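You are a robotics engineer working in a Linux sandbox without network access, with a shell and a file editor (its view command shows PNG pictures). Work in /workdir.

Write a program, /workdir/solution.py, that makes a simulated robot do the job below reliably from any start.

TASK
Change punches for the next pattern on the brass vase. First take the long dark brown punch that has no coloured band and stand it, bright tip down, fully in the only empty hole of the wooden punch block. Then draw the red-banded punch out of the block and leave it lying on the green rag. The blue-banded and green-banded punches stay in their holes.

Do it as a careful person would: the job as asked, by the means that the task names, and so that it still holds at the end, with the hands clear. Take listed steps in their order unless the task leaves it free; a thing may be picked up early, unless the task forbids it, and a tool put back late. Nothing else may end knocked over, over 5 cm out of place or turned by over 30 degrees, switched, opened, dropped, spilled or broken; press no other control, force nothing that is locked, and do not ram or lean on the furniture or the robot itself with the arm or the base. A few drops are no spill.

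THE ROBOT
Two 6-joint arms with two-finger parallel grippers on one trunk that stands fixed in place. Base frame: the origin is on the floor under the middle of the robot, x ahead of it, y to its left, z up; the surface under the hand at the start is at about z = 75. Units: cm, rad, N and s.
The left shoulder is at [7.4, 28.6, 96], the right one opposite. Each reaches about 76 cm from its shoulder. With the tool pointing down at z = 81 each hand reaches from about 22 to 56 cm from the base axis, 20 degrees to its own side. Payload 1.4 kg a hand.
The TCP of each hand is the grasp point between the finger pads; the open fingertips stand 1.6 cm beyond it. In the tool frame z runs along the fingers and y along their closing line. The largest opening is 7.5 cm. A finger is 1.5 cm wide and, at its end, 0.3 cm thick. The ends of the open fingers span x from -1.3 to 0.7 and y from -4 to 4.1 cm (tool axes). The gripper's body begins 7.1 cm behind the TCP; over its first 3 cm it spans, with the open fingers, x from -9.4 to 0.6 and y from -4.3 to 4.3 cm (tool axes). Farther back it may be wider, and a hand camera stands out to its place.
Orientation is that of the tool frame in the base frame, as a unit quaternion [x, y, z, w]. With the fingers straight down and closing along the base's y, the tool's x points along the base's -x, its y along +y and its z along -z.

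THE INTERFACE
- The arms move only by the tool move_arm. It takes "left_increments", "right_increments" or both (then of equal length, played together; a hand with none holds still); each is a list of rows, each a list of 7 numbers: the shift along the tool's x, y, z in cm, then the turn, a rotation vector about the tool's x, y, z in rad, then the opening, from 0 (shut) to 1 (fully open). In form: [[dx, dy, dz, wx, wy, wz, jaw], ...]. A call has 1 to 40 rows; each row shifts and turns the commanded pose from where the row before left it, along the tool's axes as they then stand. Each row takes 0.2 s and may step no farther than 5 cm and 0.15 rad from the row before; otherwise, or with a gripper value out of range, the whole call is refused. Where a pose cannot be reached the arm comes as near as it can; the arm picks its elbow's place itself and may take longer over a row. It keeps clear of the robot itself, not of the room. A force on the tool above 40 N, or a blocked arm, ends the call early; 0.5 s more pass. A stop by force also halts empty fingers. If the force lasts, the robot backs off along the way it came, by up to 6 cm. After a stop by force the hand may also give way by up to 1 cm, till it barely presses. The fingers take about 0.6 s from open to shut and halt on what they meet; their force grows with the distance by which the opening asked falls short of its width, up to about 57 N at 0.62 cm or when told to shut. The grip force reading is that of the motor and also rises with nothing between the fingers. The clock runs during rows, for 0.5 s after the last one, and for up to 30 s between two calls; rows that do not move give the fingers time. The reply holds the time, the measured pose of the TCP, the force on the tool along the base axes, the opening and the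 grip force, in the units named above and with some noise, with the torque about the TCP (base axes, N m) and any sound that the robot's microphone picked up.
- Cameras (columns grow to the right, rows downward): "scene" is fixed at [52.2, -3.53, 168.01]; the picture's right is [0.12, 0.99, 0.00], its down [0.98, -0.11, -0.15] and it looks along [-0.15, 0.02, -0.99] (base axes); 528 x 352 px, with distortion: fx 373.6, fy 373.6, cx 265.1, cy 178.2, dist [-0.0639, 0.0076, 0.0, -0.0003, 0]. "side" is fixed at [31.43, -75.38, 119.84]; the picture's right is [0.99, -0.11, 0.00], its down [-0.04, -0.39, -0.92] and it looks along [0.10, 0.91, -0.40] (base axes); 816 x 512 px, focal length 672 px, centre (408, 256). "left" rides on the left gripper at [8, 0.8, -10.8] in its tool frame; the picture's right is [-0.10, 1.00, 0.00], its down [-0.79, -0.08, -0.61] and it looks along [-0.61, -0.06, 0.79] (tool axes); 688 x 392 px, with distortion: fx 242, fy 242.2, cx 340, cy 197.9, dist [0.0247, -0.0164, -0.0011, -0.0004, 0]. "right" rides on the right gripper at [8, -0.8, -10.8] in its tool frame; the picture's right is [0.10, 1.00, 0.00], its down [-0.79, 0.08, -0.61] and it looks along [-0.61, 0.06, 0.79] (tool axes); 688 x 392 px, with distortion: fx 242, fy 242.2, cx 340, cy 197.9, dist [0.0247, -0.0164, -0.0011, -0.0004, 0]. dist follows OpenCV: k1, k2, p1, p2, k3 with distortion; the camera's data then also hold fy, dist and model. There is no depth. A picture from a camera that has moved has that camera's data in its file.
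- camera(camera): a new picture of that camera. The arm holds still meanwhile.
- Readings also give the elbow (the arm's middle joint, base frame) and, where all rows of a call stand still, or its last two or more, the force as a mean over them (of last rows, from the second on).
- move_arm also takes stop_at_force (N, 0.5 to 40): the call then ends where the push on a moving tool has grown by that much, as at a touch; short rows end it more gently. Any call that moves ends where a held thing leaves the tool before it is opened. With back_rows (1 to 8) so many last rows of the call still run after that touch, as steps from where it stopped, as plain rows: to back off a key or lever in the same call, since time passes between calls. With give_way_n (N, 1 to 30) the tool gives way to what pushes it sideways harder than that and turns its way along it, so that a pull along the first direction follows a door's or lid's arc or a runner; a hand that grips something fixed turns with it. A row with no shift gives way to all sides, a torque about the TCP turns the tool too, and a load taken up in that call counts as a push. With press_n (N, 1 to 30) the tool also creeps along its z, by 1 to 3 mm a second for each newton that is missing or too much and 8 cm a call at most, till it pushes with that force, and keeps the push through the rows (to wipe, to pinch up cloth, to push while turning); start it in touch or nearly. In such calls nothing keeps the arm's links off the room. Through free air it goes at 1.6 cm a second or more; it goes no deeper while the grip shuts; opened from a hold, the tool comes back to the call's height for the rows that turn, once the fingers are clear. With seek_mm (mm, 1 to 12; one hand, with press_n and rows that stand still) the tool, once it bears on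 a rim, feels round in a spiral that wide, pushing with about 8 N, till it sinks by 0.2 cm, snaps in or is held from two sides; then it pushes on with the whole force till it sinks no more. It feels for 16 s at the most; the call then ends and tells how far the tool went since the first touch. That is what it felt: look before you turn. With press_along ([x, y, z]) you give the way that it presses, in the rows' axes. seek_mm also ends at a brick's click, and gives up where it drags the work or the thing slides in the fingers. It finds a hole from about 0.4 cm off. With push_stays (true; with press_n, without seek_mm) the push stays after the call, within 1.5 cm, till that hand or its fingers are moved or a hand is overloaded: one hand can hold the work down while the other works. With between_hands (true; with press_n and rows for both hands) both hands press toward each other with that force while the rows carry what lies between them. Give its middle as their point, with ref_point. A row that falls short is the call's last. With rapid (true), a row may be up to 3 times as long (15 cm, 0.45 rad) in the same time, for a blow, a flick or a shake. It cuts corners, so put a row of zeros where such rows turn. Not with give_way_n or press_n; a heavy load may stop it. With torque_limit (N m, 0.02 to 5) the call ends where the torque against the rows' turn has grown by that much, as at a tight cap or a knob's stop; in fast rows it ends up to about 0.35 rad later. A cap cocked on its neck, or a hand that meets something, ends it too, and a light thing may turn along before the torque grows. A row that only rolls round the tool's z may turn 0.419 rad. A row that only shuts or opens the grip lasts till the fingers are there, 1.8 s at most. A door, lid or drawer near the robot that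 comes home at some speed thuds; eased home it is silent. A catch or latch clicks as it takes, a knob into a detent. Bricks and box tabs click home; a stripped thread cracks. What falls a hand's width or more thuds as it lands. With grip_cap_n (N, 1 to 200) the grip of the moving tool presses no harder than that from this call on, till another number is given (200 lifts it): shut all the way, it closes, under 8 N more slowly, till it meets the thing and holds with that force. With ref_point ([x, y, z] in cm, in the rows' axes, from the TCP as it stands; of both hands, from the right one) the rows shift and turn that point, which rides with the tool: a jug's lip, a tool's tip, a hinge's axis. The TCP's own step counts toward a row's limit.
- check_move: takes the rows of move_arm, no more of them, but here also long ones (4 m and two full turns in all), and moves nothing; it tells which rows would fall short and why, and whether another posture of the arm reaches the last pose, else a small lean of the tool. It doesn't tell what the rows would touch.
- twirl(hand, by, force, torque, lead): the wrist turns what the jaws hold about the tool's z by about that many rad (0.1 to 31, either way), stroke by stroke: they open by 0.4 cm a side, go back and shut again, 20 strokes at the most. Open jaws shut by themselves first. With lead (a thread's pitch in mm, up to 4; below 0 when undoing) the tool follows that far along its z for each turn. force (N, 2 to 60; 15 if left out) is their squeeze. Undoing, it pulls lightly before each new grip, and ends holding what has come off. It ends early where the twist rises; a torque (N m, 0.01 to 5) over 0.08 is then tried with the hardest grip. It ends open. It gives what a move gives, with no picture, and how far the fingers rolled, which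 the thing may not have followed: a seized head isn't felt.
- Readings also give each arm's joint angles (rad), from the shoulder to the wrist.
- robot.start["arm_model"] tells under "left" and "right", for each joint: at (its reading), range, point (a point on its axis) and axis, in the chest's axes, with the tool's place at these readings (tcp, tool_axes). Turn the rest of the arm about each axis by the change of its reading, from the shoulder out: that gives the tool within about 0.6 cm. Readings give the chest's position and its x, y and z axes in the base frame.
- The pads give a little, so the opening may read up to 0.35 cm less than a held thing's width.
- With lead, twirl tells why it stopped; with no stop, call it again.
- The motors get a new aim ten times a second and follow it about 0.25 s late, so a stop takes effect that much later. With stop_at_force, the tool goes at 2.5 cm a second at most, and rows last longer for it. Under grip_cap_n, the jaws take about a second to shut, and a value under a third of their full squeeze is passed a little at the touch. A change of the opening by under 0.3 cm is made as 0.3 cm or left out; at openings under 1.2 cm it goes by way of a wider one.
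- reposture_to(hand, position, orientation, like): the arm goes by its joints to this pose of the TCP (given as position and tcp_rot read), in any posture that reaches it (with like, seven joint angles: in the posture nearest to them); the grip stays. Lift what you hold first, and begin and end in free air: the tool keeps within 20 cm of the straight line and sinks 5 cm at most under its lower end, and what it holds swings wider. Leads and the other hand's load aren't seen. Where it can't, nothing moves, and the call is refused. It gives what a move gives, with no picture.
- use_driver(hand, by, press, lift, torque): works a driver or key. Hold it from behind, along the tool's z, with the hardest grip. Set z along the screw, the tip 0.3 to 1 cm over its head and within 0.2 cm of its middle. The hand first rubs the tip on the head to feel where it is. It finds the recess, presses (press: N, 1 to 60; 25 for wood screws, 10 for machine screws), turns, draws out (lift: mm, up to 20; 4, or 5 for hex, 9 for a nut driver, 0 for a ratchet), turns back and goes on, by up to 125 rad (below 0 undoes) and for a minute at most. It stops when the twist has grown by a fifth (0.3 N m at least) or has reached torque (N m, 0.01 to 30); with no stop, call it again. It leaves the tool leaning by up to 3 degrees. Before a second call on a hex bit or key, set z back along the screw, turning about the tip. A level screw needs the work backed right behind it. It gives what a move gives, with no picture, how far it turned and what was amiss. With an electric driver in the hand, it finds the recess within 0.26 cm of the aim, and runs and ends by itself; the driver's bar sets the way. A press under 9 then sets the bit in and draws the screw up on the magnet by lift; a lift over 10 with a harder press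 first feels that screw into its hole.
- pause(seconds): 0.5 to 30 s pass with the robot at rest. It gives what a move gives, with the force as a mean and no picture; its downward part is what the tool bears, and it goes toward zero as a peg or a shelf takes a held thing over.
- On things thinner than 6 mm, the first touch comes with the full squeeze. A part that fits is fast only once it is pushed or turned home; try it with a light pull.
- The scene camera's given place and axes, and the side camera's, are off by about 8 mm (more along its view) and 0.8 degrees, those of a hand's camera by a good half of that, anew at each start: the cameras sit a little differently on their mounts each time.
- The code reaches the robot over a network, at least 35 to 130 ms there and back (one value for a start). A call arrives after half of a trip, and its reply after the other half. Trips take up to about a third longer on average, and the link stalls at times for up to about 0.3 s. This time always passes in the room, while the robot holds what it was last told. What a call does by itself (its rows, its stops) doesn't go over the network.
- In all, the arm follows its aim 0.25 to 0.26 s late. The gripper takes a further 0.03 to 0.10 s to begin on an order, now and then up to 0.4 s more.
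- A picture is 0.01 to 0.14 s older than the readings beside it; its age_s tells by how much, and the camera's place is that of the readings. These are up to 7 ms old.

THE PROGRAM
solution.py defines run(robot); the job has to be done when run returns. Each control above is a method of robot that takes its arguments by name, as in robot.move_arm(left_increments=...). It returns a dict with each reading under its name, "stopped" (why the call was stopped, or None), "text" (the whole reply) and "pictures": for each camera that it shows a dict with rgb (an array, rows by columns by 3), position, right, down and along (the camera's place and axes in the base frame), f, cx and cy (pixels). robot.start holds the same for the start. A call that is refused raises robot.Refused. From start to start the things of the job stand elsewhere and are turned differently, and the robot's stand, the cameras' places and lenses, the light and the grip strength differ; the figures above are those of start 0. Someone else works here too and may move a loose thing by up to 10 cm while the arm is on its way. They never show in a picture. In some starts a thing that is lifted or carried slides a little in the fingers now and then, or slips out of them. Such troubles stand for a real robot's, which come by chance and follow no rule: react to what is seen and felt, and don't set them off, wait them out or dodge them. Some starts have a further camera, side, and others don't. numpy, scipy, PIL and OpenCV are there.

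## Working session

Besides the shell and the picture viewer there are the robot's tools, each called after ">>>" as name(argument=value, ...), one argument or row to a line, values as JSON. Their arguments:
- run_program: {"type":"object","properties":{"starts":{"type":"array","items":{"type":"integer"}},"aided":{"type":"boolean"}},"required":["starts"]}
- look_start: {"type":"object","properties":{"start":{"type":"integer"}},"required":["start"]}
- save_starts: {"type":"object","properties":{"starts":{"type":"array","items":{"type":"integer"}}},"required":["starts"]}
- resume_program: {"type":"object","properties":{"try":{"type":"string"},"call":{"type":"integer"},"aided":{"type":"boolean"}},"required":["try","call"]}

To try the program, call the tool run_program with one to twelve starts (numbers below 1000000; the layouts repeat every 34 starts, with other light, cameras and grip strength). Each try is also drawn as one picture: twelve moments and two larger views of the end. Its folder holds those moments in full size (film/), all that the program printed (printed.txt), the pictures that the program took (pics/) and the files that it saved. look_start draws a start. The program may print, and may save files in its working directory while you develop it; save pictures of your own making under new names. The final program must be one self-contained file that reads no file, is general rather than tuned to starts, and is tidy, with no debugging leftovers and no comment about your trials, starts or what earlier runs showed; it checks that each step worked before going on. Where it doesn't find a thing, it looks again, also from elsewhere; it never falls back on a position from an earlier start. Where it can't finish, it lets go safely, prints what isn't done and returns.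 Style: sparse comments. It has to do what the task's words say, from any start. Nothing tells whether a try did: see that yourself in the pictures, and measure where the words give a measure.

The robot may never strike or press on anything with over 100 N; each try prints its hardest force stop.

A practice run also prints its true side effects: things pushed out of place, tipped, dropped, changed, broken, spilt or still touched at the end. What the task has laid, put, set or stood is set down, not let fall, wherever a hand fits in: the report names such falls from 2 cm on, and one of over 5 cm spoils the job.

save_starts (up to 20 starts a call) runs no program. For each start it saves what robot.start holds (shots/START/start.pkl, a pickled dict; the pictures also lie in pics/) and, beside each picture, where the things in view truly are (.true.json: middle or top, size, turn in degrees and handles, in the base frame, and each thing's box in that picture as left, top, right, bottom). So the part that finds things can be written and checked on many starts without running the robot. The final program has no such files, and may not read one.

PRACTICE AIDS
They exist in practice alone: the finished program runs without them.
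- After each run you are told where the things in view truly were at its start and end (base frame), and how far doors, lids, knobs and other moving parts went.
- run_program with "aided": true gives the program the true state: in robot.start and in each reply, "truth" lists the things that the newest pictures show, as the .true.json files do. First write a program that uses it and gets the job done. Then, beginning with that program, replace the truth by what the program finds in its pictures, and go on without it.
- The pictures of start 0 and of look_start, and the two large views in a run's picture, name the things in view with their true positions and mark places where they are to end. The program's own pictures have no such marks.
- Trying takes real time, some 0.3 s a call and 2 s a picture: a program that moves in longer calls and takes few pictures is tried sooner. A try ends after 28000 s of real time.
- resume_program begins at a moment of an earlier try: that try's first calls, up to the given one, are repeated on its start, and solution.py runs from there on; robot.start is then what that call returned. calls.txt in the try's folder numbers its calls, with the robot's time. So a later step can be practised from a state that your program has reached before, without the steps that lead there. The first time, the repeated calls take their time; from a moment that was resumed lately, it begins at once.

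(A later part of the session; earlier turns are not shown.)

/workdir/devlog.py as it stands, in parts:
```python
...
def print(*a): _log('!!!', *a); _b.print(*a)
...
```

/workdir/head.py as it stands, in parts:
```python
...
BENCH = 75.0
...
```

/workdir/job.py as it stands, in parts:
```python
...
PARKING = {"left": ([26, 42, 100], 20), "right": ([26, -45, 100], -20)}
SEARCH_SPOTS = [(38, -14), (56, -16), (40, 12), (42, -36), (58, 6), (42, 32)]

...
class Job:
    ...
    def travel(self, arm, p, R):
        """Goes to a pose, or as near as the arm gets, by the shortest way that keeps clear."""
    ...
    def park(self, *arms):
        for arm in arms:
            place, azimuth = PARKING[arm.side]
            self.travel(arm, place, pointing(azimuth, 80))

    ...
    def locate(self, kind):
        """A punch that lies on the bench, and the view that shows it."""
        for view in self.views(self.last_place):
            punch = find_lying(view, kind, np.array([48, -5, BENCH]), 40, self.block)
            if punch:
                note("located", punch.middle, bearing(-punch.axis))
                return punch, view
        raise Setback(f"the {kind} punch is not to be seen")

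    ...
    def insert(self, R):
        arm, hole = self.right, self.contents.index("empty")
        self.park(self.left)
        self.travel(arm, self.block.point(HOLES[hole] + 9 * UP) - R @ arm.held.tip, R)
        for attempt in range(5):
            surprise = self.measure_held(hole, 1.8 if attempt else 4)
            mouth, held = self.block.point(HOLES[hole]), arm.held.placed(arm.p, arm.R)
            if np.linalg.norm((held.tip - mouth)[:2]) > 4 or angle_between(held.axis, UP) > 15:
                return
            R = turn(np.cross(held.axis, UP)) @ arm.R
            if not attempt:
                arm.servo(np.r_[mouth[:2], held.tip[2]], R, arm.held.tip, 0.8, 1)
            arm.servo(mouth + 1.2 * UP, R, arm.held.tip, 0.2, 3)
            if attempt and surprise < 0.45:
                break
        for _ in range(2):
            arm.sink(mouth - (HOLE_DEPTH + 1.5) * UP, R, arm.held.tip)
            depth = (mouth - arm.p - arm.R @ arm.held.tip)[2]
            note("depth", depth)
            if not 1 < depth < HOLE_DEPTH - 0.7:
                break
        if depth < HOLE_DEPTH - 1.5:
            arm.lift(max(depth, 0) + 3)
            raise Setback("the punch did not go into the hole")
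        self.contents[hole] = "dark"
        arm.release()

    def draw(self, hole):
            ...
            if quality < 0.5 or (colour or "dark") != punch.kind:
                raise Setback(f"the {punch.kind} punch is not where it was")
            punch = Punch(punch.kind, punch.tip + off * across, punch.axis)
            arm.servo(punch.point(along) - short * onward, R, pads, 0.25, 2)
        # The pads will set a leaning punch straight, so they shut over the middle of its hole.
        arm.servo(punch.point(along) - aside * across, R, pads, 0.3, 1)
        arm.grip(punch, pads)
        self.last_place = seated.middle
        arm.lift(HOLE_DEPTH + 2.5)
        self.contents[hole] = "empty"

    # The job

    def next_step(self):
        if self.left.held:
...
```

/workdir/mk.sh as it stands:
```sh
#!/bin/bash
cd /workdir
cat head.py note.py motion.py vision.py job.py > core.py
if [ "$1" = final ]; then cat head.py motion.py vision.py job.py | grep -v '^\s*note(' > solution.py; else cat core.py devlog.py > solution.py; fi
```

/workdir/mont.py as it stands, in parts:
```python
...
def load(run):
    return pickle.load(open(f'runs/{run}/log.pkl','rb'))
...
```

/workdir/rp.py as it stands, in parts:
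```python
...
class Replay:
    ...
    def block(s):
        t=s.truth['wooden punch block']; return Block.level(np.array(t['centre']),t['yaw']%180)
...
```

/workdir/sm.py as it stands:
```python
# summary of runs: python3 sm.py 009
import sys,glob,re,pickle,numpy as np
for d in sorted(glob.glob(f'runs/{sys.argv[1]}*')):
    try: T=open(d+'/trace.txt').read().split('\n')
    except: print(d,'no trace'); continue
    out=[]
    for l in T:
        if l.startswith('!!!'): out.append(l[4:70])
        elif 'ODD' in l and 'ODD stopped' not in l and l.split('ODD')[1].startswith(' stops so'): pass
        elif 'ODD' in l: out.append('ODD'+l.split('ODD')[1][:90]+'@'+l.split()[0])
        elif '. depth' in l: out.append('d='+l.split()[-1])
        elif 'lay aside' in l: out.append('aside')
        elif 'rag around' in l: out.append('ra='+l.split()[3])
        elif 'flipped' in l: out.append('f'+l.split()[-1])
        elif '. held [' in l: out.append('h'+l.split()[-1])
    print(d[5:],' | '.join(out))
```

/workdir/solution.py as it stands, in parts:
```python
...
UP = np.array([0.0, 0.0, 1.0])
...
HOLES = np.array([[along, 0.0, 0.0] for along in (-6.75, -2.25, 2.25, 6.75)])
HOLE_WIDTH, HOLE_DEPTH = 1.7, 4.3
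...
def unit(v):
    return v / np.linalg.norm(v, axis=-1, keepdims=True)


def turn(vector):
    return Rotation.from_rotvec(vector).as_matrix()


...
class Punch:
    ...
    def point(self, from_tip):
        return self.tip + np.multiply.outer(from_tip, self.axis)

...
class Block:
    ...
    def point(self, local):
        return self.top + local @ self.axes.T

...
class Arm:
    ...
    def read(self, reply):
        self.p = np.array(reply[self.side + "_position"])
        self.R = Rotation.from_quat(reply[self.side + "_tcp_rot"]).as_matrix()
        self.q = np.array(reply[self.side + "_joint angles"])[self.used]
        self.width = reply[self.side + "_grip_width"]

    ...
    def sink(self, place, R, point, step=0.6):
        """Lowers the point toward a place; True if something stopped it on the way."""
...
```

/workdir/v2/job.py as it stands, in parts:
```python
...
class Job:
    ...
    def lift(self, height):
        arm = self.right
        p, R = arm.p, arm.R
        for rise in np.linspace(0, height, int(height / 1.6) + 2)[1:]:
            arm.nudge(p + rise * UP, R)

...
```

```bash
cd /workdir; python3 sm.py 017; cat > ti.py <<'E'
import pickle,sys,glob,numpy as np
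np.set_printoptions(precision=2,suppress=True,linewidth=200)
for d in sorted(glob.glob(f'runs/{sys.argv[1]}*')):
    start,calls=pickle.load(open(d+'/log.pkl','rb')); print(d); th={}
    for i,(name,k,r,st) in enumerate(calls,1):
        for t in r.get('truth',[]): th[t['name']]=t
        if 'insert' in st and ('sink' in st or 'release' in st):
            t=th['dark chasing punch']; h=np.array(th['fourth punch block hole'].get('top',th['fourth punch block hole'].get('centre')))
            fresh=any(x['name']=='dark chasing punch' for x in r.get('truth',[]))
            if i==-1: print(t)
            yaw,tilt=np.radians([t['yaw'],t['tilt']]); lean=tilt-np.pi/2
            print('  ',i,st[1:3],fresh,np.array(t['centre'])-h,t['yaw'],t['tilt'],np.array(r['right_position']),r['right_force'],r['right_grip_width'])
    print(th['dark chasing punch'])
E
python3 ti.py 013_start4[78]
```

```text
017_start68 h0.94 | f0.65 | h0.90 | f0.69 | d=4.28 | ra=1.00 | ra=1.00 | The punches are changed.
017_start69 h1.00 | f0.67 | h0.90 | f0.67 | d=4.24 | ra=1.00 | ra=1.00 | The punches are changed.
017_start71 aside | h1.00 | f0.57 | h0.92 | f0.69 | d=4.33 | ra=1.00 | ra=1.00 | The punches are changed.
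017_start72 h1.00 | f0.75 | h0.96 | f0.71 | d=4.34 | ra=1.00 | ra=0.96 | The punches are changed.
017_start75 h1.00 | f0.73 | h0.96 | f0.69 | d=4.35 | ra=1.00 | ra=1.00 | The punches are changed.
017_start77 aside | h1.00 | f0.67 | h0.98 | f0.79 | d=4.35 | ra=1.00 | ra=1.00 | The punches are changed.
017_start79 aside | h1.00 | f0.73 | h0.96 | f0.69 | d=4.29 | ra=1.00 | ra=1.00 | The punches are changed.
017_start84 h1.00 | f0.73 | h0.96 | f0.73 | d=4.31 | ra=1.00 | ra=1.00 | The punches are changed.
runs/013_start47
   63 ['nudge', 'sink'] True [ 0.3  0.  11.4] 108.0 91 [44.62 -1.22 91.22] [2.6, 1.8, -1.3] 1.2
   64 ['nudge', 'sink'] True [ 0.1 -0.1 10.8] 105.0 91 [44.5  -1.32 90.59] [-3.2, -0.6, 2.2] 1.2
   65 ['nudge', 'sink'] True [ 0.1 -0.1 10.1] 127.0 91 [44.49 -1.36 89.87] [-0.8, -0.7, 1.6] 1.2
   66 ['nudge', 'sink'] True [ 0.2 -0.2  9.4] 94.0 91 [44.48 -1.22 89.24] [-0.4, -0.7, 1.4] 1.2
   67 ['nudge', 'sink'] True [ 0.1 -0.1  8.8] 131.0 91 [44.57 -1.35 88.67] [-1.9, -1.2, 3.2] 1.2
   68 ['nudge', 'sink'] True [ 0.3 -0.1  8.3] 120.0 91 [44.53 -1.13 88.07] [-2.4, -1.4, 2.8] 1.2
   69 ['nudge', 'sink'] True [ 0.2 -0.2  7.6] 125.0 91 [44.59 -1.42 87.45] [0.9, -0.1, -0.1] 1.2
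   70 ['nudge', 'sink'] True [ 0.3 -0.1  7.1] 110.0 91 [44.57 -1.23 86.9 ] [0.8, 0.1, 0.9] 1.2
   71 ['nudge', 'sink'] True [ 0.1 -0.1  6.6] 104.0 91 [44.35 -1.14 86.46] [0.8, 0.2, 0.5] 1.2
   72 ['nudge', 'sink'] True [ 0.2 -0.1  6.3] 104.0 91 [44.56 -1.23 86.06] [-2.6, -2.1, 1.8] 1.2
   73 ['nudge', 'sink'] True [0.2 0.1 6.2] 88.0 92 [44.59 -1.19 85.99] [-4.4, -1.6, 4.5] 1.2
   74 ['nudge', 'sink'] True [0.2 0.1 6.2] 89.0 92 [44.49 -0.99 85.9 ] [-1.7, -1.4, 4.7] 1.2
   75 ['relax', 'sink'] True [0.2 0.1 6.2] 90.0 92 [44.5  -1.07 86.02] [1.2, 0.5, 0.2] 1.2
   76 ['set_opening', 'release'] True [-0.2 -0.6  6.1] 74.0 103 [44.5  -1.08 86.01] [-0.1, -0.3, 1.3] 2.9
   77 ['nudge', 'release'] True [-0.2 -0.6  6.1] 74.0 103 [43.49 -6.56 87.06] [2.9, 1.9, -2.9] 2.9
{'name': 'dark chasing punch', 'centre': [44.8, -0.4, 82.3], 'size': [12.5, 1.3, 1.3], 'yaw': 73.0, 'tilt': 103, 'foot_top_z': [76.0, 88.5]}
runs/013_start48
   34 ['nudge', 'sink'] True [ 0.   0.1 11.6] 103.0 91 [49.9   4.49 91.8 ] [-0.8, -0.2, 0.5] 1.21
   35 ['nudge', 'sink'] True [ 0.   0.  11.2] 108.0 91 [49.84  4.47 91.39] [0.0, 0.4, 0.7] 1.21
   36 ['nudge', 'sink'] True [ 0.1  0.  10.7] 114.0 91 [49.91  4.43 90.84] [1.4, 1.0, 0.5] 1.21
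   37 ['nudge', 'sink'] True [-0.2  0.   9.8] 139.0 91 [49.71  4.47 89.99] [-3.8, -1.3, 0.3] 1.21
   38 ['nudge', 'sink'] True [0.2 0.1 9.5] 110.0 91 [50.01  4.56 89.6 ] [-3.8, -2.3, 1.3] 1.21
   39 ['nudge', 'sink'] True [0.2 0.  8.8] 87.0 91 [50.02  4.42 88.96] [-4.0, -2.5, 1.6] 1.21
   40 ['nudge', 'sink'] True [-0.2  0.   8.2] 121.0 91 [49.7   4.46 88.35] [-0.6, -0.7, 2.2] 1.21
   41 ['nudge', 'sink'] True [-0.1  0.   7.4] 137.0 91 [49.76  4.45 87.54] [-4.7, -1.6, 1.0] 1.21
   42 ['nudge', 'sink'] True [0.2 0.1 7.1] 91.0 91 [50.    4.56 87.22] [-0.4, 0.2, 2.9] 1.21
   43 ['nudge', 'sink'] True [0.  0.  6.5] 122.0 91 [49.85  4.5  86.69] [-0.7, -0.3, -0.2] 1.21
   44 ['nudge', 'sink'] True [0.1 0.1 6.2] 106.0 91 [49.89  4.51 86.4 ] [-1.2, 0.1, 2.5] 1.21
   45 ['nudge', 'sink'] True [0.2 0.2 6.2] 81.0 92 [49.91  4.65 86.35] [-1.5, -1.2, 2.8] 1.21
   46 ['nudge', 'sink'] True [0.2 0.2 6.2] 80.0 92 [49.95  4.58 86.29] [-5.3, -1.9, 4.7] 1.21
   47 ['relax', 'sink'] True [0.2 0.2 6.2] 81.0 92 [49.94  4.65 86.42] [-2.6, -1.5, 0.3] 1.21
   48 ['set_opening', 'release'] True [-0.1 -0.6  6.1] 78.0 104 [49.88  4.73 86.41] [-0.7, -0.9, 0.2] 2.91
   49 ['nudge', 'release'] True [-0.1 -0.6  6.1] 78.0 104 [48.78 -0.86 87.34] [4.2, 1.7, -2.5] 2.91
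{'name': 'dark chasing punch', 'centre': [49.9, 4.6, 82.3], 'size': [12.5, 1.3, 1.3], 'yaw': 77.0, 'tilt': 104, 'foot_top_z': [76.0, 88.5]}
```

```bash
cd /workdir; python3 - <<'E'
s=open('/workdir/job.py').read()
s=s.replace("""        arm, hole = self.right, self.contents.index("empty")
        self.park(self.left)
        self.travel(arm, self.block.point(HOLES[hole] + 9 * UP)""","""        arm, hole = self.right, self.contents.index("empty")
        # The hole is wide: a punch that is let go plumb topples, one that leans into a corner stays.
        corner = unit(self.block.axes[:, :2] @ np.copysign(1, R[:, 2] @ self.block.axes[:, :2]))
        slant = unit(UP + 0.06 * corner)
        self.park(self.left)
        self.travel(arm, self.block.point(HOLES[hole] + 9 * UP)""")
s=s.replace("R = turn(np.cross(held.axis, UP)) @ arm.R","R = turn(np.cross(held.axis, slant)) @ arm.R")
s=s.replace("arm.sink(mouth - (HOLE_DEPTH + 1.5) * UP, R, arm.held.tip)","arm.sink(mouth + 0.1 * corner - (HOLE_DEPTH + 1.5) * UP, R, arm.held.tip)")
open('/workdir/job.py','w').write(s)
E
cat > short.py <<'E'

def _stop(self, hole): self.laid = True
Job.draw = _stop
E
./mk.sh; cat short.py >> solution.py; cat > ti.py <<'E'
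import pickle,sys,glob,numpy as np
np.set_printoptions(precision=2,suppress=True,linewidth=200)
def desc(t,h):
    c=np.array(t['centre'])-h; a=np.radians(t['yaw']); l=np.radians(t['tilt']-90)
    lean=-np.array([np.cos(a),np.sin(a)])*np.sin(l)
    return f"c{c} lean{np.degrees(lean).round(0)}"
for d in sorted(glob.glob(f'runs/{sys.argv[1]}*')):
    start,calls=pickle.load(open(d+'/log.pkl','rb')); th={}; rows=[]
    for i,(name,k,r,st) in enumerate(calls,1):
        for t in r.get('truth',[]): th[t['name']]=t
        if 'insert' in st and ('sink' in st or 'release' in st):
            h=np.array(th['fourth punch block hole'].get('top',th['fourth punch block hole'].get('centre')))
            rows.append(desc(th['dark chasing punch'],h))
    if rows: print(d[9:],'|',rows[2],'|',rows[-3],'|',rows[-2],'|',desc(th['dark chasing punch'],h))
E
python3 ti.py 013; python3 ti.py 015_start51
```

```text
start47 | c[ 0.1 -0.1 10.1] lean[ 1. -1.] | c[0.2 0.1 6.2] lean[-0. -2.] | c[-0.2 -0.6  6.1] lean[ -4. -12.] | c[-0.2 -0.6  6.1] lean[ -4. -12.]
start48 | c[ 0.1  0.  10.7] lean[ 0. -1.] | c[0.2 0.2 6.2] lean[-0. -2.] | c[-0.1 -0.6  6.1] lean[ -3. -14.] | c[-0.1 -0.6  6.1] lean[ -3. -14.]
start49 | c[0.  0.  9.9] lean[ 1. -1.] | c[0.2 0.1 6.2] lean[ 0. -2.] | c[-0.2 -0.6  6.1] lean[ -4. -13.] | c[-0.2 -0.6  6.1] lean[ -4. -13.]
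start50 | c[ 0.2 -0.1 10. ] lean[ 0. -1.] | c[0.2 0.2 6.2] lean[ 0. -2.] | c[-0.2 -0.6  6.1] lean[ -4. -12.] | c[-0.2 -0.6  6.1] lean[ -4. -12.]
start51 | c[-0.1 -0.1  9.7] lean[ 1. -1.] | c[0.2 0.2 6.2] lean[-1. -2.] | c[ 0.  -0.6  6.1] lean[ -3. -14.] | c[ 0.  -0.6  6.1] lean[ -3. -14.]
start52 | c[ 0.1 -0.2  9.8] lean[ 1. -1.] | c[0.2 0.2 6.2] lean[-0. -2.] | c[-0.2 -0.6  6.1] lean[ -4. -12.] | c[-0.2 -0.6  6.1] lean[ -4. -12.]
start53 | c[ 0.  -0.1  9.7] lean[ 1. -1.] | c[0.2 0.1 6.2] lean[ 0. -2.] | c[-0.3 -0.6  6.1] lean[ -5. -12.] | c[-0.4 -0.7  6.1] lean[ -5. -12.]
start51 | c[ 0.2 -0.1 10.2] lean[ 0. -0.] | c[0.2 0.1 6.3] lean[-0. -0.] | c[0.2 0.2 6.2] lean[-0. -0.] | c[0.2 0.2 6.2] lean[-0. -0.]
```

>>> run_program(
  starts=[68,69,72,75,48,84],
  aided=true,
)

```text
start 68: the program ran to its end; ended at 90 s after 55 calls; force stops 0; side effects: none; picture: runs/018_start68/film.png
truly, at the start (base frame, cm): dark chasing punch middle [38.5, -20.0, 75.6], turned -128.0 degrees; fourth punch block hole top [45.0, 0.2, 76.2], turned -90.0 degrees; red-banded punch middle [44.6, 13.3, 81.9], turned 45.0 degrees; green rag middle [61.6, -15.9, 76.0], its own corners [[67.9, -8.8, 75.2], [70.2, -13.6, 75.9], [59.0, -28.7, 75.4], [64.6, -16.1, 77.3]], 52% lying open; blue-banded punch middle [45.0, 8.9, 81.9], turned 88.0 degrees; green-banded punch middle [45.0, 4.7, 81.9], turned 147.0 degrees; wooden punch block middle [45.0, 7.0, 77.7], turned -90.0 degrees; brown felt dauber middle [59.0, 15.0, 77.1], turned -90.0 degrees; wooden-handled scriber middle [49.6, 28.2, 75.6], turned -87.0 degrees
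truly, at the end (base frame, cm): dark chasing punch middle [45.3, 0.5, 82.5], turned -159.0 degrees; fourth punch block hole top [45.0, 0.3, 76.2], turned -90.0 degrees; red-banded punch middle [44.6, 13.3, 81.9], turned 45.0 degrees; green rag middle [61.6, -15.9, 76.0], its own corners [[67.9, -8.8, 75.2], [70.2, -13.6, 75.9], [59.0, -28.7, 75.4], [64.6, -16.1, 77.3]], 52% lying open; plain brass bowl middle [45.0, 57.0, 78.0], turned -90.0 degrees; wooden-handled scriber middle [49.6, 28.2, 75.6], turned -87.0 degrees; blue-banded punch middle [45.0, 8.9, 81.9], turned 88.0 degrees; green-banded punch middle [45.0, 4.7, 81.9], turned 152.0 degrees; wooden punch block middle [45.0, 7.0, 77.7], turned -90.0 degrees
The punches are changed.

start 69: the program ran to its end; ended at 92 s after 53 calls; force stops 0; side effects: none; picture: runs/018_start69/film.png
truly, at the start (base frame, cm): dark chasing punch middle [33.2, -13.0, 75.6], turned -27.0 degrees; fourth punch block hole top [40.0, 0.2, 76.2], turned -90.0 degrees; red-banded punch middle [39.6, 13.3, 81.9], turned 45.0 degrees; green rag middle [56.6, -15.9, 76.0], its own corners [[62.9, -8.8, 75.2], [65.2, -13.6, 75.9], [54.0, -28.7, 75.4], [59.6, -16.1, 77.3]], 52% lying open; blue-banded punch middle [40.0, 8.9, 81.9], turned 88.0 degrees; green-banded punch middle [40.0, 4.7, 81.9], turned 147.0 degrees; wooden punch block middle [40.0, 7.0, 77.7], turned -90.0 degrees; brown felt dauber middle [54.0, 15.0, 77.1], turned -90.0 degrees; wooden-handled scriber middle [44.6, 28.2, 75.6], turned -87.0 degrees; dark steel dish middle [66.2, -2.4, 76.1], turned -90.0 degrees
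truly, at the end (base frame, cm): dark chasing punch middle [40.4, 0.5, 82.5], turned -171.0 degrees; fourth punch block hole top [40.1, 0.3, 76.2], turned -90.0 degrees; red-banded punch middle [39.6, 13.4, 81.9], turned 46.0 degrees; green rag middle [56.6, -15.9, 76.0], its own corners [[62.9, -8.8, 75.2], [65.2, -13.6, 75.9], [54.0, -28.7, 75.4], [59.6, -16.1, 77.3]], 52% lying open; plain brass bowl middle [40.0, 57.0, 78.0], turned -90.0 degrees; wooden-handled scriber middle [44.6, 28.2, 75.6], turned -87.0 degrees; blue-banded punch middle [40.0, 8.9, 81.9], turned 87.0 degrees; green-banded punch middle [40.1, 4.8, 81.9], turned 165.0 degrees; wooden punch block middle [40.1, 7.1, 77.7], turned -90.0 degrees
The punches are changed.

start 72: the program ran to its end; ended at 94 s after 52 calls; force stops 0; side effects: none; picture: runs/018_start72/film.png
truly, at the start (base frame, cm): dark chasing punch middle [39.3, -0.9, 75.6], turned -42.0 degrees; fourth punch block hole top [50.0, 5.2, 76.2], turned -90.0 degrees; red-banded punch middle [49.6, 18.3, 81.9], turned 45.0 degrees; green rag middle [66.6, -10.9, 76.0], its own corners [[72.9, -3.8, 75.2], [75.2, -8.6, 75.9], [64.0, -23.7, 75.4], [69.6, -11.1, 77.3]], 52% lying open; blue-banded punch middle [50.0, 13.9, 81.9], turned 88.0 degrees; green-banded punch middle [50.0, 9.7, 81.9], turned 147.0 degrees; wooden punch block middle [50.0, 12.0, 77.7], turned -90.0 degrees; wooden-handled scriber middle [54.6, 33.2, 75.6], turned -87.0 degrees; brown felt dauber middle [64.0, 20.0, 77.1], turned -90.0 degrees
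truly, at the end (base frame, cm): dark chasing punch middle [50.4, 5.5, 82.5], turned -158.0 degrees; fourth punch block hole top [50.1, 5.3, 76.2], turned -90.0 degrees; red-banded punch middle [49.6, 18.4, 81.9], turned 45.0 degrees; green rag middle [66.6, -10.9, 76.0], its own corners [[72.9, -3.8, 75.2], [75.2, -8.6, 75.9], [64.0, -23.7, 75.4], [69.6, -11.1, 77.3]], 52% lying open; wooden-handled scriber middle [54.6, 33.2, 75.6], turned -87.0 degrees; plain brass bowl middle [50.0, 62.0, 78.0], turned -90.0 degrees; blue-banded punch middle [50.0, 13.9, 81.9], turned 87.0 degrees; green-banded punch middle [50.1, 9.8, 81.9], turned 163.0 degrees; wooden punch block middle [50.1, 12.0, 77.7], turned -90.0 degrees
The punches are changed.

start 75: the program ran to its end; ended at 93 s after 53 calls; force stops 0; side effects: none; picture: runs/018_start75/film.png
truly, at the start (base frame, cm): dark chasing punch middle [35.2, -18.2, 75.6], turned 78.0 degrees; fourth punch block hole top [40.0, -4.8, 76.2], turned -90.0 degrees; red-banded punch middle [39.6, 8.3, 81.9], turned 45.0 degrees; green rag middle [56.6, -20.9, 76.0], its own corners [[62.9, -13.8, 75.2], [65.2, -18.6, 75.9], [54.0, -33.7, 75.4], [59.6, -21.1, 77.3]], 52% lying open; blue-banded punch middle [40.0, 3.9, 81.9], turned 88.0 degrees; green-banded punch middle [40.0, -0.3, 81.9], turned 147.0 degrees; wooden punch block middle [40.0, 2.0, 77.7], turned -90.0 degrees; brown felt dauber middle [54.0, 10.0, 77.1], turned -90.0 degrees; wooden-handled scriber middle [44.6, 23.2, 75.6], turned -87.0 degrees; dark steel dish middle [66.2, -7.4, 76.1], turned -90.0 degrees
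truly, at the end (base frame, cm): dark chasing punch middle [40.4, -4.4, 82.4], turned -157.0 degrees; fourth punch block hole top [40.0, -4.7, 76.2], turned -90.0 degrees; red-banded punch middle [39.6, 8.4, 81.9], turned 45.0 degrees; green rag middle [56.6, -20.9, 76.0], its own corners [[62.9, -13.8, 75.2], [65.2, -18.6, 75.9], [54.0, -33.7, 75.4], [59.6, -21.1, 77.3]], 52% lying open; plain brass bowl middle [40.0, 52.0, 78.0], turned -90.0 degrees; wooden-handled scriber middle [44.6, 23.2, 75.6], turned -87.0 degrees
The punches are changed.

start 48: the program ran to its end; ended at 95 s after 52 calls; force stops 0; side effects: none; picture: runs/018_start48/film.png
truly, at the start (base frame, cm): dark chasing punch middle [48.1, -18.0, 75.6], turned 114.0 degrees; fourth punch block hole top [50.0, 5.2, 76.2], turned -90.0 degrees; red-banded punch middle [49.6, 18.3, 81.9], turned 45.0 degrees; green rag middle [66.6, -10.9, 76.0], its own corners [[72.9, -3.8, 75.2], [75.2, -8.6, 75.9], [64.0, -23.7, 75.4], [69.6, -11.1, 77.3]], 52% lying open; blue-banded punch middle [50.0, 13.9, 81.9], turned 88.0 degrees; green-banded punch middle [50.0, 9.7, 81.9], turned 147.0 degrees; wooden punch block middle [50.0, 12.0, 77.7], turned -90.0 degrees; brown felt dauber middle [64.0, 20.0, 77.1], turned -90.0 degrees; wooden-handled scriber middle [54.6, 33.2, 75.6], turned -87.0 degrees
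truly, at the end (base frame, cm): dark chasing punch middle [50.4, 5.5, 82.4], turned -166.0 degrees; fourth punch block hole top [50.0, 5.3, 76.2], turned -90.0 degrees; red-banded punch middle [49.6, 18.4, 81.9], turned 45.0 degrees; green rag middle [66.6, -10.9, 76.0], its own corners [[72.9, -3.8, 75.2], [75.2, -8.6, 75.9], [64.0, -23.7, 75.4], [69.6, -11.1, 77.3]], 52% lying open; wooden-handled scriber middle [54.6, 33.2, 75.6], turned -87.0 degrees; plain brass bowl middle [50.0, 62.0, 78.0], turned -90.0 degrees; blue-banded punch middle [50.0, 13.9, 81.9], turned 87.0 degrees; green-banded punch middle [50.0, 9.8, 81.9], turned 150.0 degrees; wooden punch block middle [50.0, 12.0, 77.7], turned -90.0 degrees
The punches are changed.

start 84: the program ran to its end; ended at 91 s after 53 calls; force stops 0; side effects: none; picture: runs/018_start84/film.png
truly, at the start (base frame, cm): dark chasing punch middle [28.4, -14.9, 75.6], turned 146.0 degrees; fourth punch block hole top [40.0, 0.2, 76.2], turned -90.0 degrees; red-banded punch middle [39.6, 13.3, 81.9], turned 45.0 degrees; green rag middle [56.6, -15.9, 76.0], its own corners [[62.9, -8.8, 75.2], [65.2, -13.6, 75.9], [54.0, -28.7, 75.4], [59.6, -16.1, 77.3]], 52% lying open; green-banded punch middle [40.0, 4.7, 81.9], turned 147.0 degrees; blue-banded punch middle [40.0, 8.9, 81.9], turned 88.0 degrees; wooden punch block middle [40.0, 7.0, 77.7], turned -90.0 degrees; brown felt dauber middle [54.0, 15.0, 77.1], turned -90.0 degrees; wooden-handled scriber middle [44.6, 28.2, 75.6], turned -87.0 degrees
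truly, at the end (base frame, cm): dark chasing punch middle [40.4, 0.6, 82.4], turned -162.0 degrees; fourth punch block hole top [40.1, 0.3, 76.2], turned -90.0 degrees; red-banded punch middle [39.6, 13.4, 81.9], turned 45.0 degrees; green rag middle [56.6, -15.9, 76.0], its own corners [[62.9, -8.8, 75.2], [65.2, -13.6, 75.9], [54.0, -28.7, 75.4], [59.6, -16.1, 77.3]], 52% lying open; plain brass bowl middle [40.0, 57.0, 78.0], turned -90.0 degrees; wooden-handled scriber middle [44.6, 28.2, 75.6], turned -87.0 degrees; blue-banded punch middle [40.0, 9.0, 81.9], turned 87.0 degrees; green-banded punch middle [40.1, 4.8, 81.9], turned 127.0 degrees; wooden punch block middle [40.1, 7.1, 77.7], turned -90.0 degrees
The punches are changed.
```

```bash
cd /workdir; python3 ti.py 018
```

```text
start48 | c[ 0.5  0.3 10.6] lean[-2. -1.] | c[0.4 0.2 6.2] lean[-1. -0.] | c[0.4 0.2 6.2] lean[-1. -0.] | c[0.4 0.2 6.2] lean[-1. -0.]
start68 | c[ 0.3  0.3 10.2] lean[-2. -1.] | c[0.3 0.3 6.2] lean[-1. -0.] | c[0.3 0.2 6.3] lean[-1. -0.] | c[0.3 0.2 6.3] lean[-1. -0.]
start69 | c[0.5 0.3 9.9] lean[-2. -1.] | c[0.3 0.2 6.2] lean[-1. -0.] | c[0.3 0.2 6.3] lean[-1. -0.] | c[0.3 0.2 6.3] lean[-1. -0.]
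start72 | c[ 0.6  0.1 10.1] lean[-2. -1.] | c[0.3 0.2 6.2] lean[-1. -0.] | c[0.3 0.2 6.3] lean[-1. -0.] | c[0.3 0.2 6.3] lean[-1. -0.]
start75 | c[ 0.5  0.4 10.1] lean[-2. -1.] | c[0.4 0.3 6.2] lean[-3. -1.] | c[0.4 0.3 6.2] lean[-3. -1.] | c[0.4 0.3 6.2] lean[-3. -1.]
start84 | c[ 0.5  0.3 10. ] lean[-2. -1.] | c[0.3 0.3 6.2] lean[-2. -1.] | c[0.3 0.3 6.2] lean[-2. -1.] | c[0.3 0.3 6.2] lean[-2. -1.]
```

```bash
cd /workdir; python3 - <<'E'
s=open('/workdir/job.py').read()
s=s.replace("slant = unit(UP + 0.06 * corner)","slant = unit(UP + 0.06 * corner + 0.02 * R[:, 2])")
open('/workdir/job.py','w').write(s)
E
cat > lint.py <<'E'
import ast,re,sys,collections
src=open('solution.py').read(); L=src.split('\n'); T=ast.parse(src)
for i,l in enumerate(L,1):
    if len(l)>120: print('long',i,len(l),l.strip()[:60])
    if l!=l.rstrip(): print('trailing',i)
    if re.match(r'(def|class) ',l) and (L[i-2] or L[i-3] or not L[i-4]): print('blank lines',i,l)
    if i>3 and not l and not L[i-2] and not L[i-3]: print('3 blanks',i)
words=collections.Counter(re.findall(r'\w+',src))
for n in ast.walk(T):
    if isinstance(n,(ast.FunctionDef,ast.ClassDef)) and words[n.name]<2: print('unused def',n.name)
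    if isinstance(n,ast.FunctionDef):
        st={x.id for x in ast.walk(n) if isinstance(x,ast.Name) and isinstance(x.ctx,ast.Store)}|{a.arg for a in n.args.args}
        ld={x.id for x in ast.walk(n) if isinstance(x,ast.Name) and isinstance(x.ctx,ast.Load)}
        if st-ld-{'_','self'}: print('unused in',n.name,st-ld-{'_','self'})
    if isinstance(n,ast.alias) and words[n.asname or n.name]<2: print('unused import',n.name)
    if isinstance(n,ast.Attribute) and isinstance(n.ctx,ast.Store) and words[n.attr]<2: print('unused attr',n.attr)
for n in T.body:
    if isinstance(n,ast.Assign):
        for x in ast.walk(n.targets[0]):
            if isinstance(x,ast.Name) and words[x.id]<2: print('unused const',x.id)
print(len(L),'lines;',[l.strip() for l in L if l.strip().startswith('#')], 'note' in words, 'open(' in src)
E
./mk.sh final; python3 lint.py; python3 -c "import solution"
```

```text
1245 lines; ['# A straighter elbow sags and makes the force readings run wild.', '# The shape of a finger, by distance behind the TCP.', '# Close up, the edges tell the tip from the head; from afar, only the width does.', "# With the tip on the camera's side and the hand leaning, the wrist can bring the punch upright.", '# Moving without touching anything', '# Looking', '# Picking up and laying down', '# Much nearer to the robot than the block stands, the bench may end.', '# Standing a punch in the block and drawing one out', '# The hole is wide: a punch that is let go plumb topples, one that leans into a corner stays.', '# The pads will set a leaning punch straight, so they shut over the middle of its hole.', '# The job'] False False
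```

```bash
cd /workdir; python3 - <<'E'
s=open('/workdir/job.py').read()
s=s.replace("""        arm.lift(HOLE_DEPTH + 2.5)
        self.contents[hole] = "empty"
""","""        try:
            arm.lift(HOLE_DEPTH + 2.5)
        finally:
            if arm.held:
                self.contents[hole] = "empty"
""")
s=s.replace("np.array([48, -5, BENCH]), 40, self.block)","SEARCH_MIDDLE, SEARCH_RADIUS, self.block)")
s=s.replace("SEARCH_SPOTS = [","SEARCH_MIDDLE, SEARCH_RADIUS = np.array([48, -5, BENCH]), 40\nSEARCH_SPOTS = [")
open('/workdir/job.py','w').write(s)
s=open('/workdir/head.py').read()
s=s.replace("# A straighter elbow sags and makes the force readings run wild.\n","")
open('/workdir/head.py','w').write(s)
E
./mk.sh final; python3 lint.py | cut -c1-100; python3 -c "import solution"; cp solution.py final_a.py; md5sum solution.py
```

```text
unused def run
1248 lines; ['# The shape of a finger, by distance behind the TCP.', '# Close up, the edges tell the
d2afff828e0f6cc035803fdd64d0f7c3  solution.py
```

>>> run_program(
  starts=[20,21,22,23,24,25,26],
)

```text
start 20: the program ran to its end; ended at 145 s after 91 calls; force stops 0; side effects: none; picture: runs/019_start20/film.png
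truly, at the start (base frame, cm): dark chasing punch middle [40.9, -19.9, 75.6], turned -132.0 degrees; fourth punch block hole top [45.0, 0.2, 76.2], turned -90.0 degrees; red-banded punch middle [44.6, 13.3, 81.9], turned 45.0 degrees; green rag middle [61.6, -15.9, 76.0], its own corners [[67.9, -8.8, 75.2], [70.2, -13.6, 75.9], [59.0, -28.7, 75.4], [64.6, -16.1, 77.3]], 52% lying open; green-banded punch middle [45.0, 4.7, 81.9], turned 145.0 degrees; blue-banded punch middle [45.0, 8.9, 81.9], turned 88.0 degrees; wooden punch block middle [45.0, 7.0, 77.7], turned -90.0 degrees; brown felt dauber middle [59.0, 15.0, 77.1], turned -90.0 degrees; wooden-handled scriber middle [49.6, 28.2, 75.6], turned -87.0 degrees
truly, at the end (base frame, cm): dark chasing punch middle [45.3, 0.5, 82.4], turned -147.0 degrees; fourth punch block hole top [45.0, 0.3, 76.2], turned -90.0 degrees; red-banded punch middle [62.2, -17.2, 75.8], turned 72.0 degrees; green rag middle [61.8, -15.7, 75.7], its own corners [[68.1, -8.2, 75.2], [70.8, -13.9, 75.1], [58.0, -28.5, 75.4], [64.0, -15.7, 76.6]], 55% lying open; plain brass bowl middle [45.0, 57.0, 78.0], turned -90.0 degrees; wooden-handled scriber middle [49.6, 28.2, 75.6], turned -87.0 degrees; blue-banded punch middle [44.9, 8.9, 81.9], turned 90.0 degrees; green-banded punch middle [45.0, 4.8, 81.9], turned 159.0 degrees
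The punches are changed.

start 21: the program ran to its end; ended at 154 s after 91 calls; force stops 0; side effects: none; picture: runs/019_start21/film.png
truly, at the start (base frame, cm): dark chasing punch middle [38.8, -14.5, 75.6], turned -105.0 degrees; fourth punch block hole top [50.0, 5.2, 76.2], turned -90.0 degrees; red-banded punch middle [49.6, 18.3, 81.9], turned 45.0 degrees; green rag middle [66.6, -10.9, 76.0], its own corners [[72.9, -3.8, 75.2], [75.2, -8.6, 75.9], [64.0, -23.7, 75.4], [69.6, -11.1, 77.3]], 52% lying open; blue-banded punch middle [50.0, 13.9, 81.9], turned 88.0 degrees; green-banded punch middle [50.0, 9.7, 81.9], turned 160.0 degrees; wooden punch block middle [50.0, 12.0, 77.7], turned -90.0 degrees; wooden-handled scriber middle [54.6, 33.2, 75.6], turned -87.0 degrees; brown felt dauber middle [64.0, 20.0, 77.1], turned -90.0 degrees
truly, at the end (base frame, cm): dark chasing punch middle [50.5, 5.7, 82.4], turned -146.0 degrees; fourth punch block hole top [50.2, 5.4, 76.2], turned -89.0 degrees; red-banded punch middle [67.1, -13.0, 75.8], turned 81.0 degrees; green rag middle [66.6, -10.6, 75.7], its own corners [[73.0, -3.4, 75.3], [75.3, -8.4, 75.1], [63.2, -23.4, 75.3], [68.9, -10.9, 76.7]], 54% lying open; wooden-handled scriber middle [54.6, 33.2, 75.6], turned -87.0 degrees; plain brass bowl middle [50.0, 62.0, 78.0], turned -90.0 degrees; blue-banded punch middle [50.0, 14.0, 81.9], turned 91.0 degrees; green-banded punch middle [50.1, 9.9, 81.9], turned 155.0 degrees; wooden punch block middle [50.1, 12.2, 77.7], turned -89.0 degrees
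The punches are changed.

start 22: the program ran to its end; ended at 182 s after 117 calls; force stops 0; side effects: none; picture: runs/019_start22/film.png
truly, at the start (base frame, cm): dark chasing punch middle [39.1, -14.2, 75.6], turned -120.0 degrees; fourth punch block hole top [45.0, 0.2, 76.2], turned -90.0 degrees; red-banded punch middle [44.6, 13.3, 81.9], turned 45.0 degrees; green rag middle [61.6, -15.9, 76.0], its own corners [[67.9, -8.8, 75.2], [70.2, -13.6, 75.9], [59.0, -28.7, 75.4], [64.6, -16.1, 77.3]], 52% lying open; green-banded punch middle [45.0, 4.7, 81.9], turned 147.0 degrees; blue-banded punch middle [45.0, 8.9, 81.9], turned 88.0 degrees; wooden punch block middle [45.0, 7.0, 77.7], turned -90.0 degrees; brown felt dauber middle [59.0, 15.0, 77.1], turned -90.0 degrees; wooden-handled scriber middle [49.6, 28.2, 75.6], turned -87.0 degrees
truly, at the end (base frame, cm): dark chasing punch middle [45.5, 0.7, 82.4], turned -144.0 degrees; fourth punch block hole top [45.2, 0.4, 76.2], turned -89.0 degrees; red-banded punch middle [61.2, -17.9, 75.8], turned 67.0 degrees; green rag middle [61.6, -15.5, 75.7], its own corners [[67.2, -7.0, 75.2], [71.8, -14.6, 75.1], [58.5, -28.7, 75.4], [64.1, -15.0, 76.1]], 60% lying open; plain brass bowl middle [45.0, 57.0, 78.0], turned -90.0 degrees; wooden-handled scriber middle [49.6, 28.2, 75.6], turned -87.0 degrees; blue-banded punch middle [45.1, 9.0, 81.9], turned 91.0 degrees
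The punches are changed.

start 23: the program ran to its end; ended at 190 s after 123 calls; force stops 0; side effects: none; picture: runs/019_start23/film.png
truly, at the start (base frame, cm): dark chasing punch middle [41.1, -14.6, 75.6], turned 38.0 degrees; fourth punch block hole top [45.0, 5.2, 76.2], turned -90.0 degrees; red-banded punch middle [44.6, 18.3, 81.9], turned 45.0 degrees; green rag middle [61.6, -10.9, 76.0], its own corners [[67.9, -3.8, 75.2], [70.2, -8.6, 75.9], [59.0, -23.7, 75.4], [64.6, -11.1, 77.3]], 52% lying open; green-banded punch middle [45.0, 9.7, 81.9], turned 147.0 degrees; blue-banded punch middle [45.0, 13.9, 81.9], turned 88.0 degrees; wooden punch block middle [45.0, 12.0, 77.7], turned -90.0 degrees; brown felt dauber middle [59.0, 20.0, 77.1], turned -90.0 degrees; wooden-handled scriber middle [49.6, 33.2, 75.6], turned -87.0 degrees
truly, at the end (base frame, cm): dark chasing punch middle [45.4, 5.6, 82.4], turned -150.0 degrees; fourth punch block hole top [45.1, 5.3, 76.2], turned -90.0 degrees; red-banded punch middle [63.8, -13.0, 75.7], turned 75.0 degrees; green rag middle [62.0, -10.7, 75.8], its own corners [[67.9, -3.2, 75.2], [70.4, -8.1, 76.4], [59.9, -23.5, 75.3], [65.0, -10.5, 75.2]], 52% lying open; wooden-handled scriber middle [49.6, 33.2, 75.6], turned -87.0 degrees; plain brass bowl middle [45.0, 62.0, 78.0], turned -90.0 degrees; blue-banded punch middle [45.0, 13.9, 81.9], turned 91.0 degrees; green-banded punch middle [45.1, 9.8, 81.9], turned 172.0 degrees; wooden punch block middle [45.0, 12.1, 77.7], turned -90.0 degrees
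The punches are changed.

start 24: the program ran to its end; ended at 146 s after 91 calls; force stops 0; side effects: none; picture: runs/019_start24/film.png
truly, at the start (base frame, cm): dark chasing punch middle [39.5, -1.1, 75.6], turned 112.0 degrees; fourth punch block hole top [50.0, 5.2, 76.2], turned -90.0 degrees; red-banded punch middle [49.6, 18.3, 81.9], turned 45.0 degrees; green rag middle [66.6, -10.9, 76.0], its own corners [[72.9, -3.8, 75.2], [75.2, -8.6, 75.9], [64.0, -23.7, 75.4], [69.6, -11.1, 77.3]], 52% lying open; green-banded punch middle [50.0, 9.7, 81.9], turned 147.0 degrees; blue-banded punch middle [50.0, 13.9, 81.9], turned 88.0 degrees; wooden punch block middle [50.0, 12.0, 77.7], turned -90.0 degrees; brown felt dauber middle [64.0, 20.0, 77.1], turned -90.0 degrees; wooden-handled scriber middle [54.6, 33.2, 75.6], turned -87.0 degrees
truly, at the end (base frame, cm): dark chasing punch middle [50.4, 5.6, 82.4], turned -143.0 degrees; fourth punch block hole top [50.1, 5.3, 76.2], turned -90.0 degrees; red-banded punch middle [67.7, -12.4, 75.8], turned 85.0 degrees; green rag middle [66.6, -10.6, 75.7], its own corners [[72.9, -3.5, 75.2], [75.3, -8.2, 75.1], [63.3, -23.5, 75.4], [69.1, -10.8, 76.5]], 54% lying open; wooden-handled scriber middle [54.6, 33.2, 75.6], turned -87.0 degrees; plain brass bowl middle [50.0, 62.0, 78.0], turned -90.0 degrees; blue-banded punch middle [50.0, 13.9, 81.9], turned 89.0 degrees; green-banded punch middle [50.1, 9.8, 81.9], turned 144.0 degrees; wooden punch block middle [50.1, 12.1, 77.7], turned -90.0 degrees
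The punches are changed.

start 25: the program ran to its end; ended at 187 s after 119 calls; force stops 0; side effects: none; picture: runs/019_start25/film.png
truly, at the start (base frame, cm): dark chasing punch middle [39.1, -17.4, 75.6], turned 42.0 degrees; fourth punch block hole top [45.0, 5.2, 76.2], turned -90.0 degrees; red-banded punch middle [44.6, 18.3, 81.9], turned 45.0 degrees; green rag middle [61.6, -10.9, 76.0], its own corners [[67.9, -3.8, 75.2], [70.2, -8.6, 75.9], [59.0, -23.7, 75.4], [64.6, -11.1, 77.3]], 52% lying open; blue-banded punch middle [45.0, 13.9, 81.9], turned 88.0 degrees; green-banded punch middle [45.0, 9.7, 81.9], turned 147.0 degrees; wooden punch block middle [45.0, 12.0, 77.7], turned -90.0 degrees; brown felt dauber middle [59.0, 20.0, 77.1], turned -90.0 degrees; wooden-handled scriber middle [49.6, 33.2, 75.6], turned -87.0 degrees
truly, at the end (base frame, cm): dark chasing punch middle [45.4, 5.6, 82.4], turned -148.0 degrees; fourth punch block hole top [45.1, 5.3, 76.2], turned -90.0 degrees; red-banded punch middle [60.2, -13.1, 75.8], turned 83.0 degrees; green rag middle [61.8, -10.8, 75.7], its own corners [[67.9, -3.2, 75.2], [71.3, -9.5, 75.1], [58.0, -23.6, 75.4], [64.4, -11.3, 76.8]], 58% lying open; wooden-handled scriber middle [49.6, 33.2, 75.6], turned -87.0 degrees; plain brass bowl middle [45.0, 62.0, 78.0], turned -90.0 degrees; blue-banded punch middle [45.0, 13.9, 81.9], turned 90.0 degrees; green-banded punch middle [45.0, 9.8, 81.9], turned 159.0 degrees; wooden punch block middle [45.0, 12.0, 77.7], turned -90.0 degrees
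The punches are changed.

start 26: the program ran to its end; ended at 142 s after 86 calls; force stops 0; side effects: none; picture: runs/019_start26/film.png
truly, at the start (base frame, cm): dark chasing punch middle [44.5, -26.7, 75.6], turned -45.0 degrees; fourth punch block hole top [40.0, 0.2, 76.2], turned -90.0 degrees; red-banded punch middle [39.6, 13.3, 81.9], turned 45.0 degrees; green rag middle [56.6, -15.9, 76.0], its own corners [[62.9, -8.8, 75.2], [65.2, -13.6, 75.9], [54.0, -28.7, 75.4], [59.6, -16.1, 77.3]], 52% lying open; green-banded punch middle [40.0, 4.7, 81.9], turned 147.0 degrees; blue-banded punch middle [40.0, 8.9, 81.9], turned 88.0 degrees; wooden punch block middle [40.0, 7.0, 77.7], turned -90.0 degrees; brown felt dauber middle [54.0, 15.0, 77.1], turned -90.0 degrees; wooden-handled scriber middle [44.6, 28.2, 75.6], turned -87.0 degrees
truly, at the end (base frame, cm): dark chasing punch middle [40.3, 0.5, 82.4], turned -147.0 degrees; fourth punch block hole top [40.0, 0.3, 76.2], turned -90.0 degrees; red-banded punch middle [56.4, -17.1, 75.8], turned 72.0 degrees; green rag middle [56.6, -15.4, 75.7], its own corners [[62.9, -8.4, 75.2], [65.1, -12.7, 75.1], [53.5, -28.3, 75.3], [58.5, -15.3, 77.0]], 53% lying open; plain brass bowl middle [40.0, 57.0, 78.0], turned -90.0 degrees; wooden-handled scriber middle [44.6, 28.2, 75.6], turned -87.0 degrees; blue-banded punch middle [40.0, 8.9, 81.9], turned 89.0 degrees; green-banded punch middle [40.0, 4.8, 81.9], turned 160.0 degrees; wooden punch block middle [40.0, 7.0, 77.7], turned -90.0 degrees
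The punches are changed.
```

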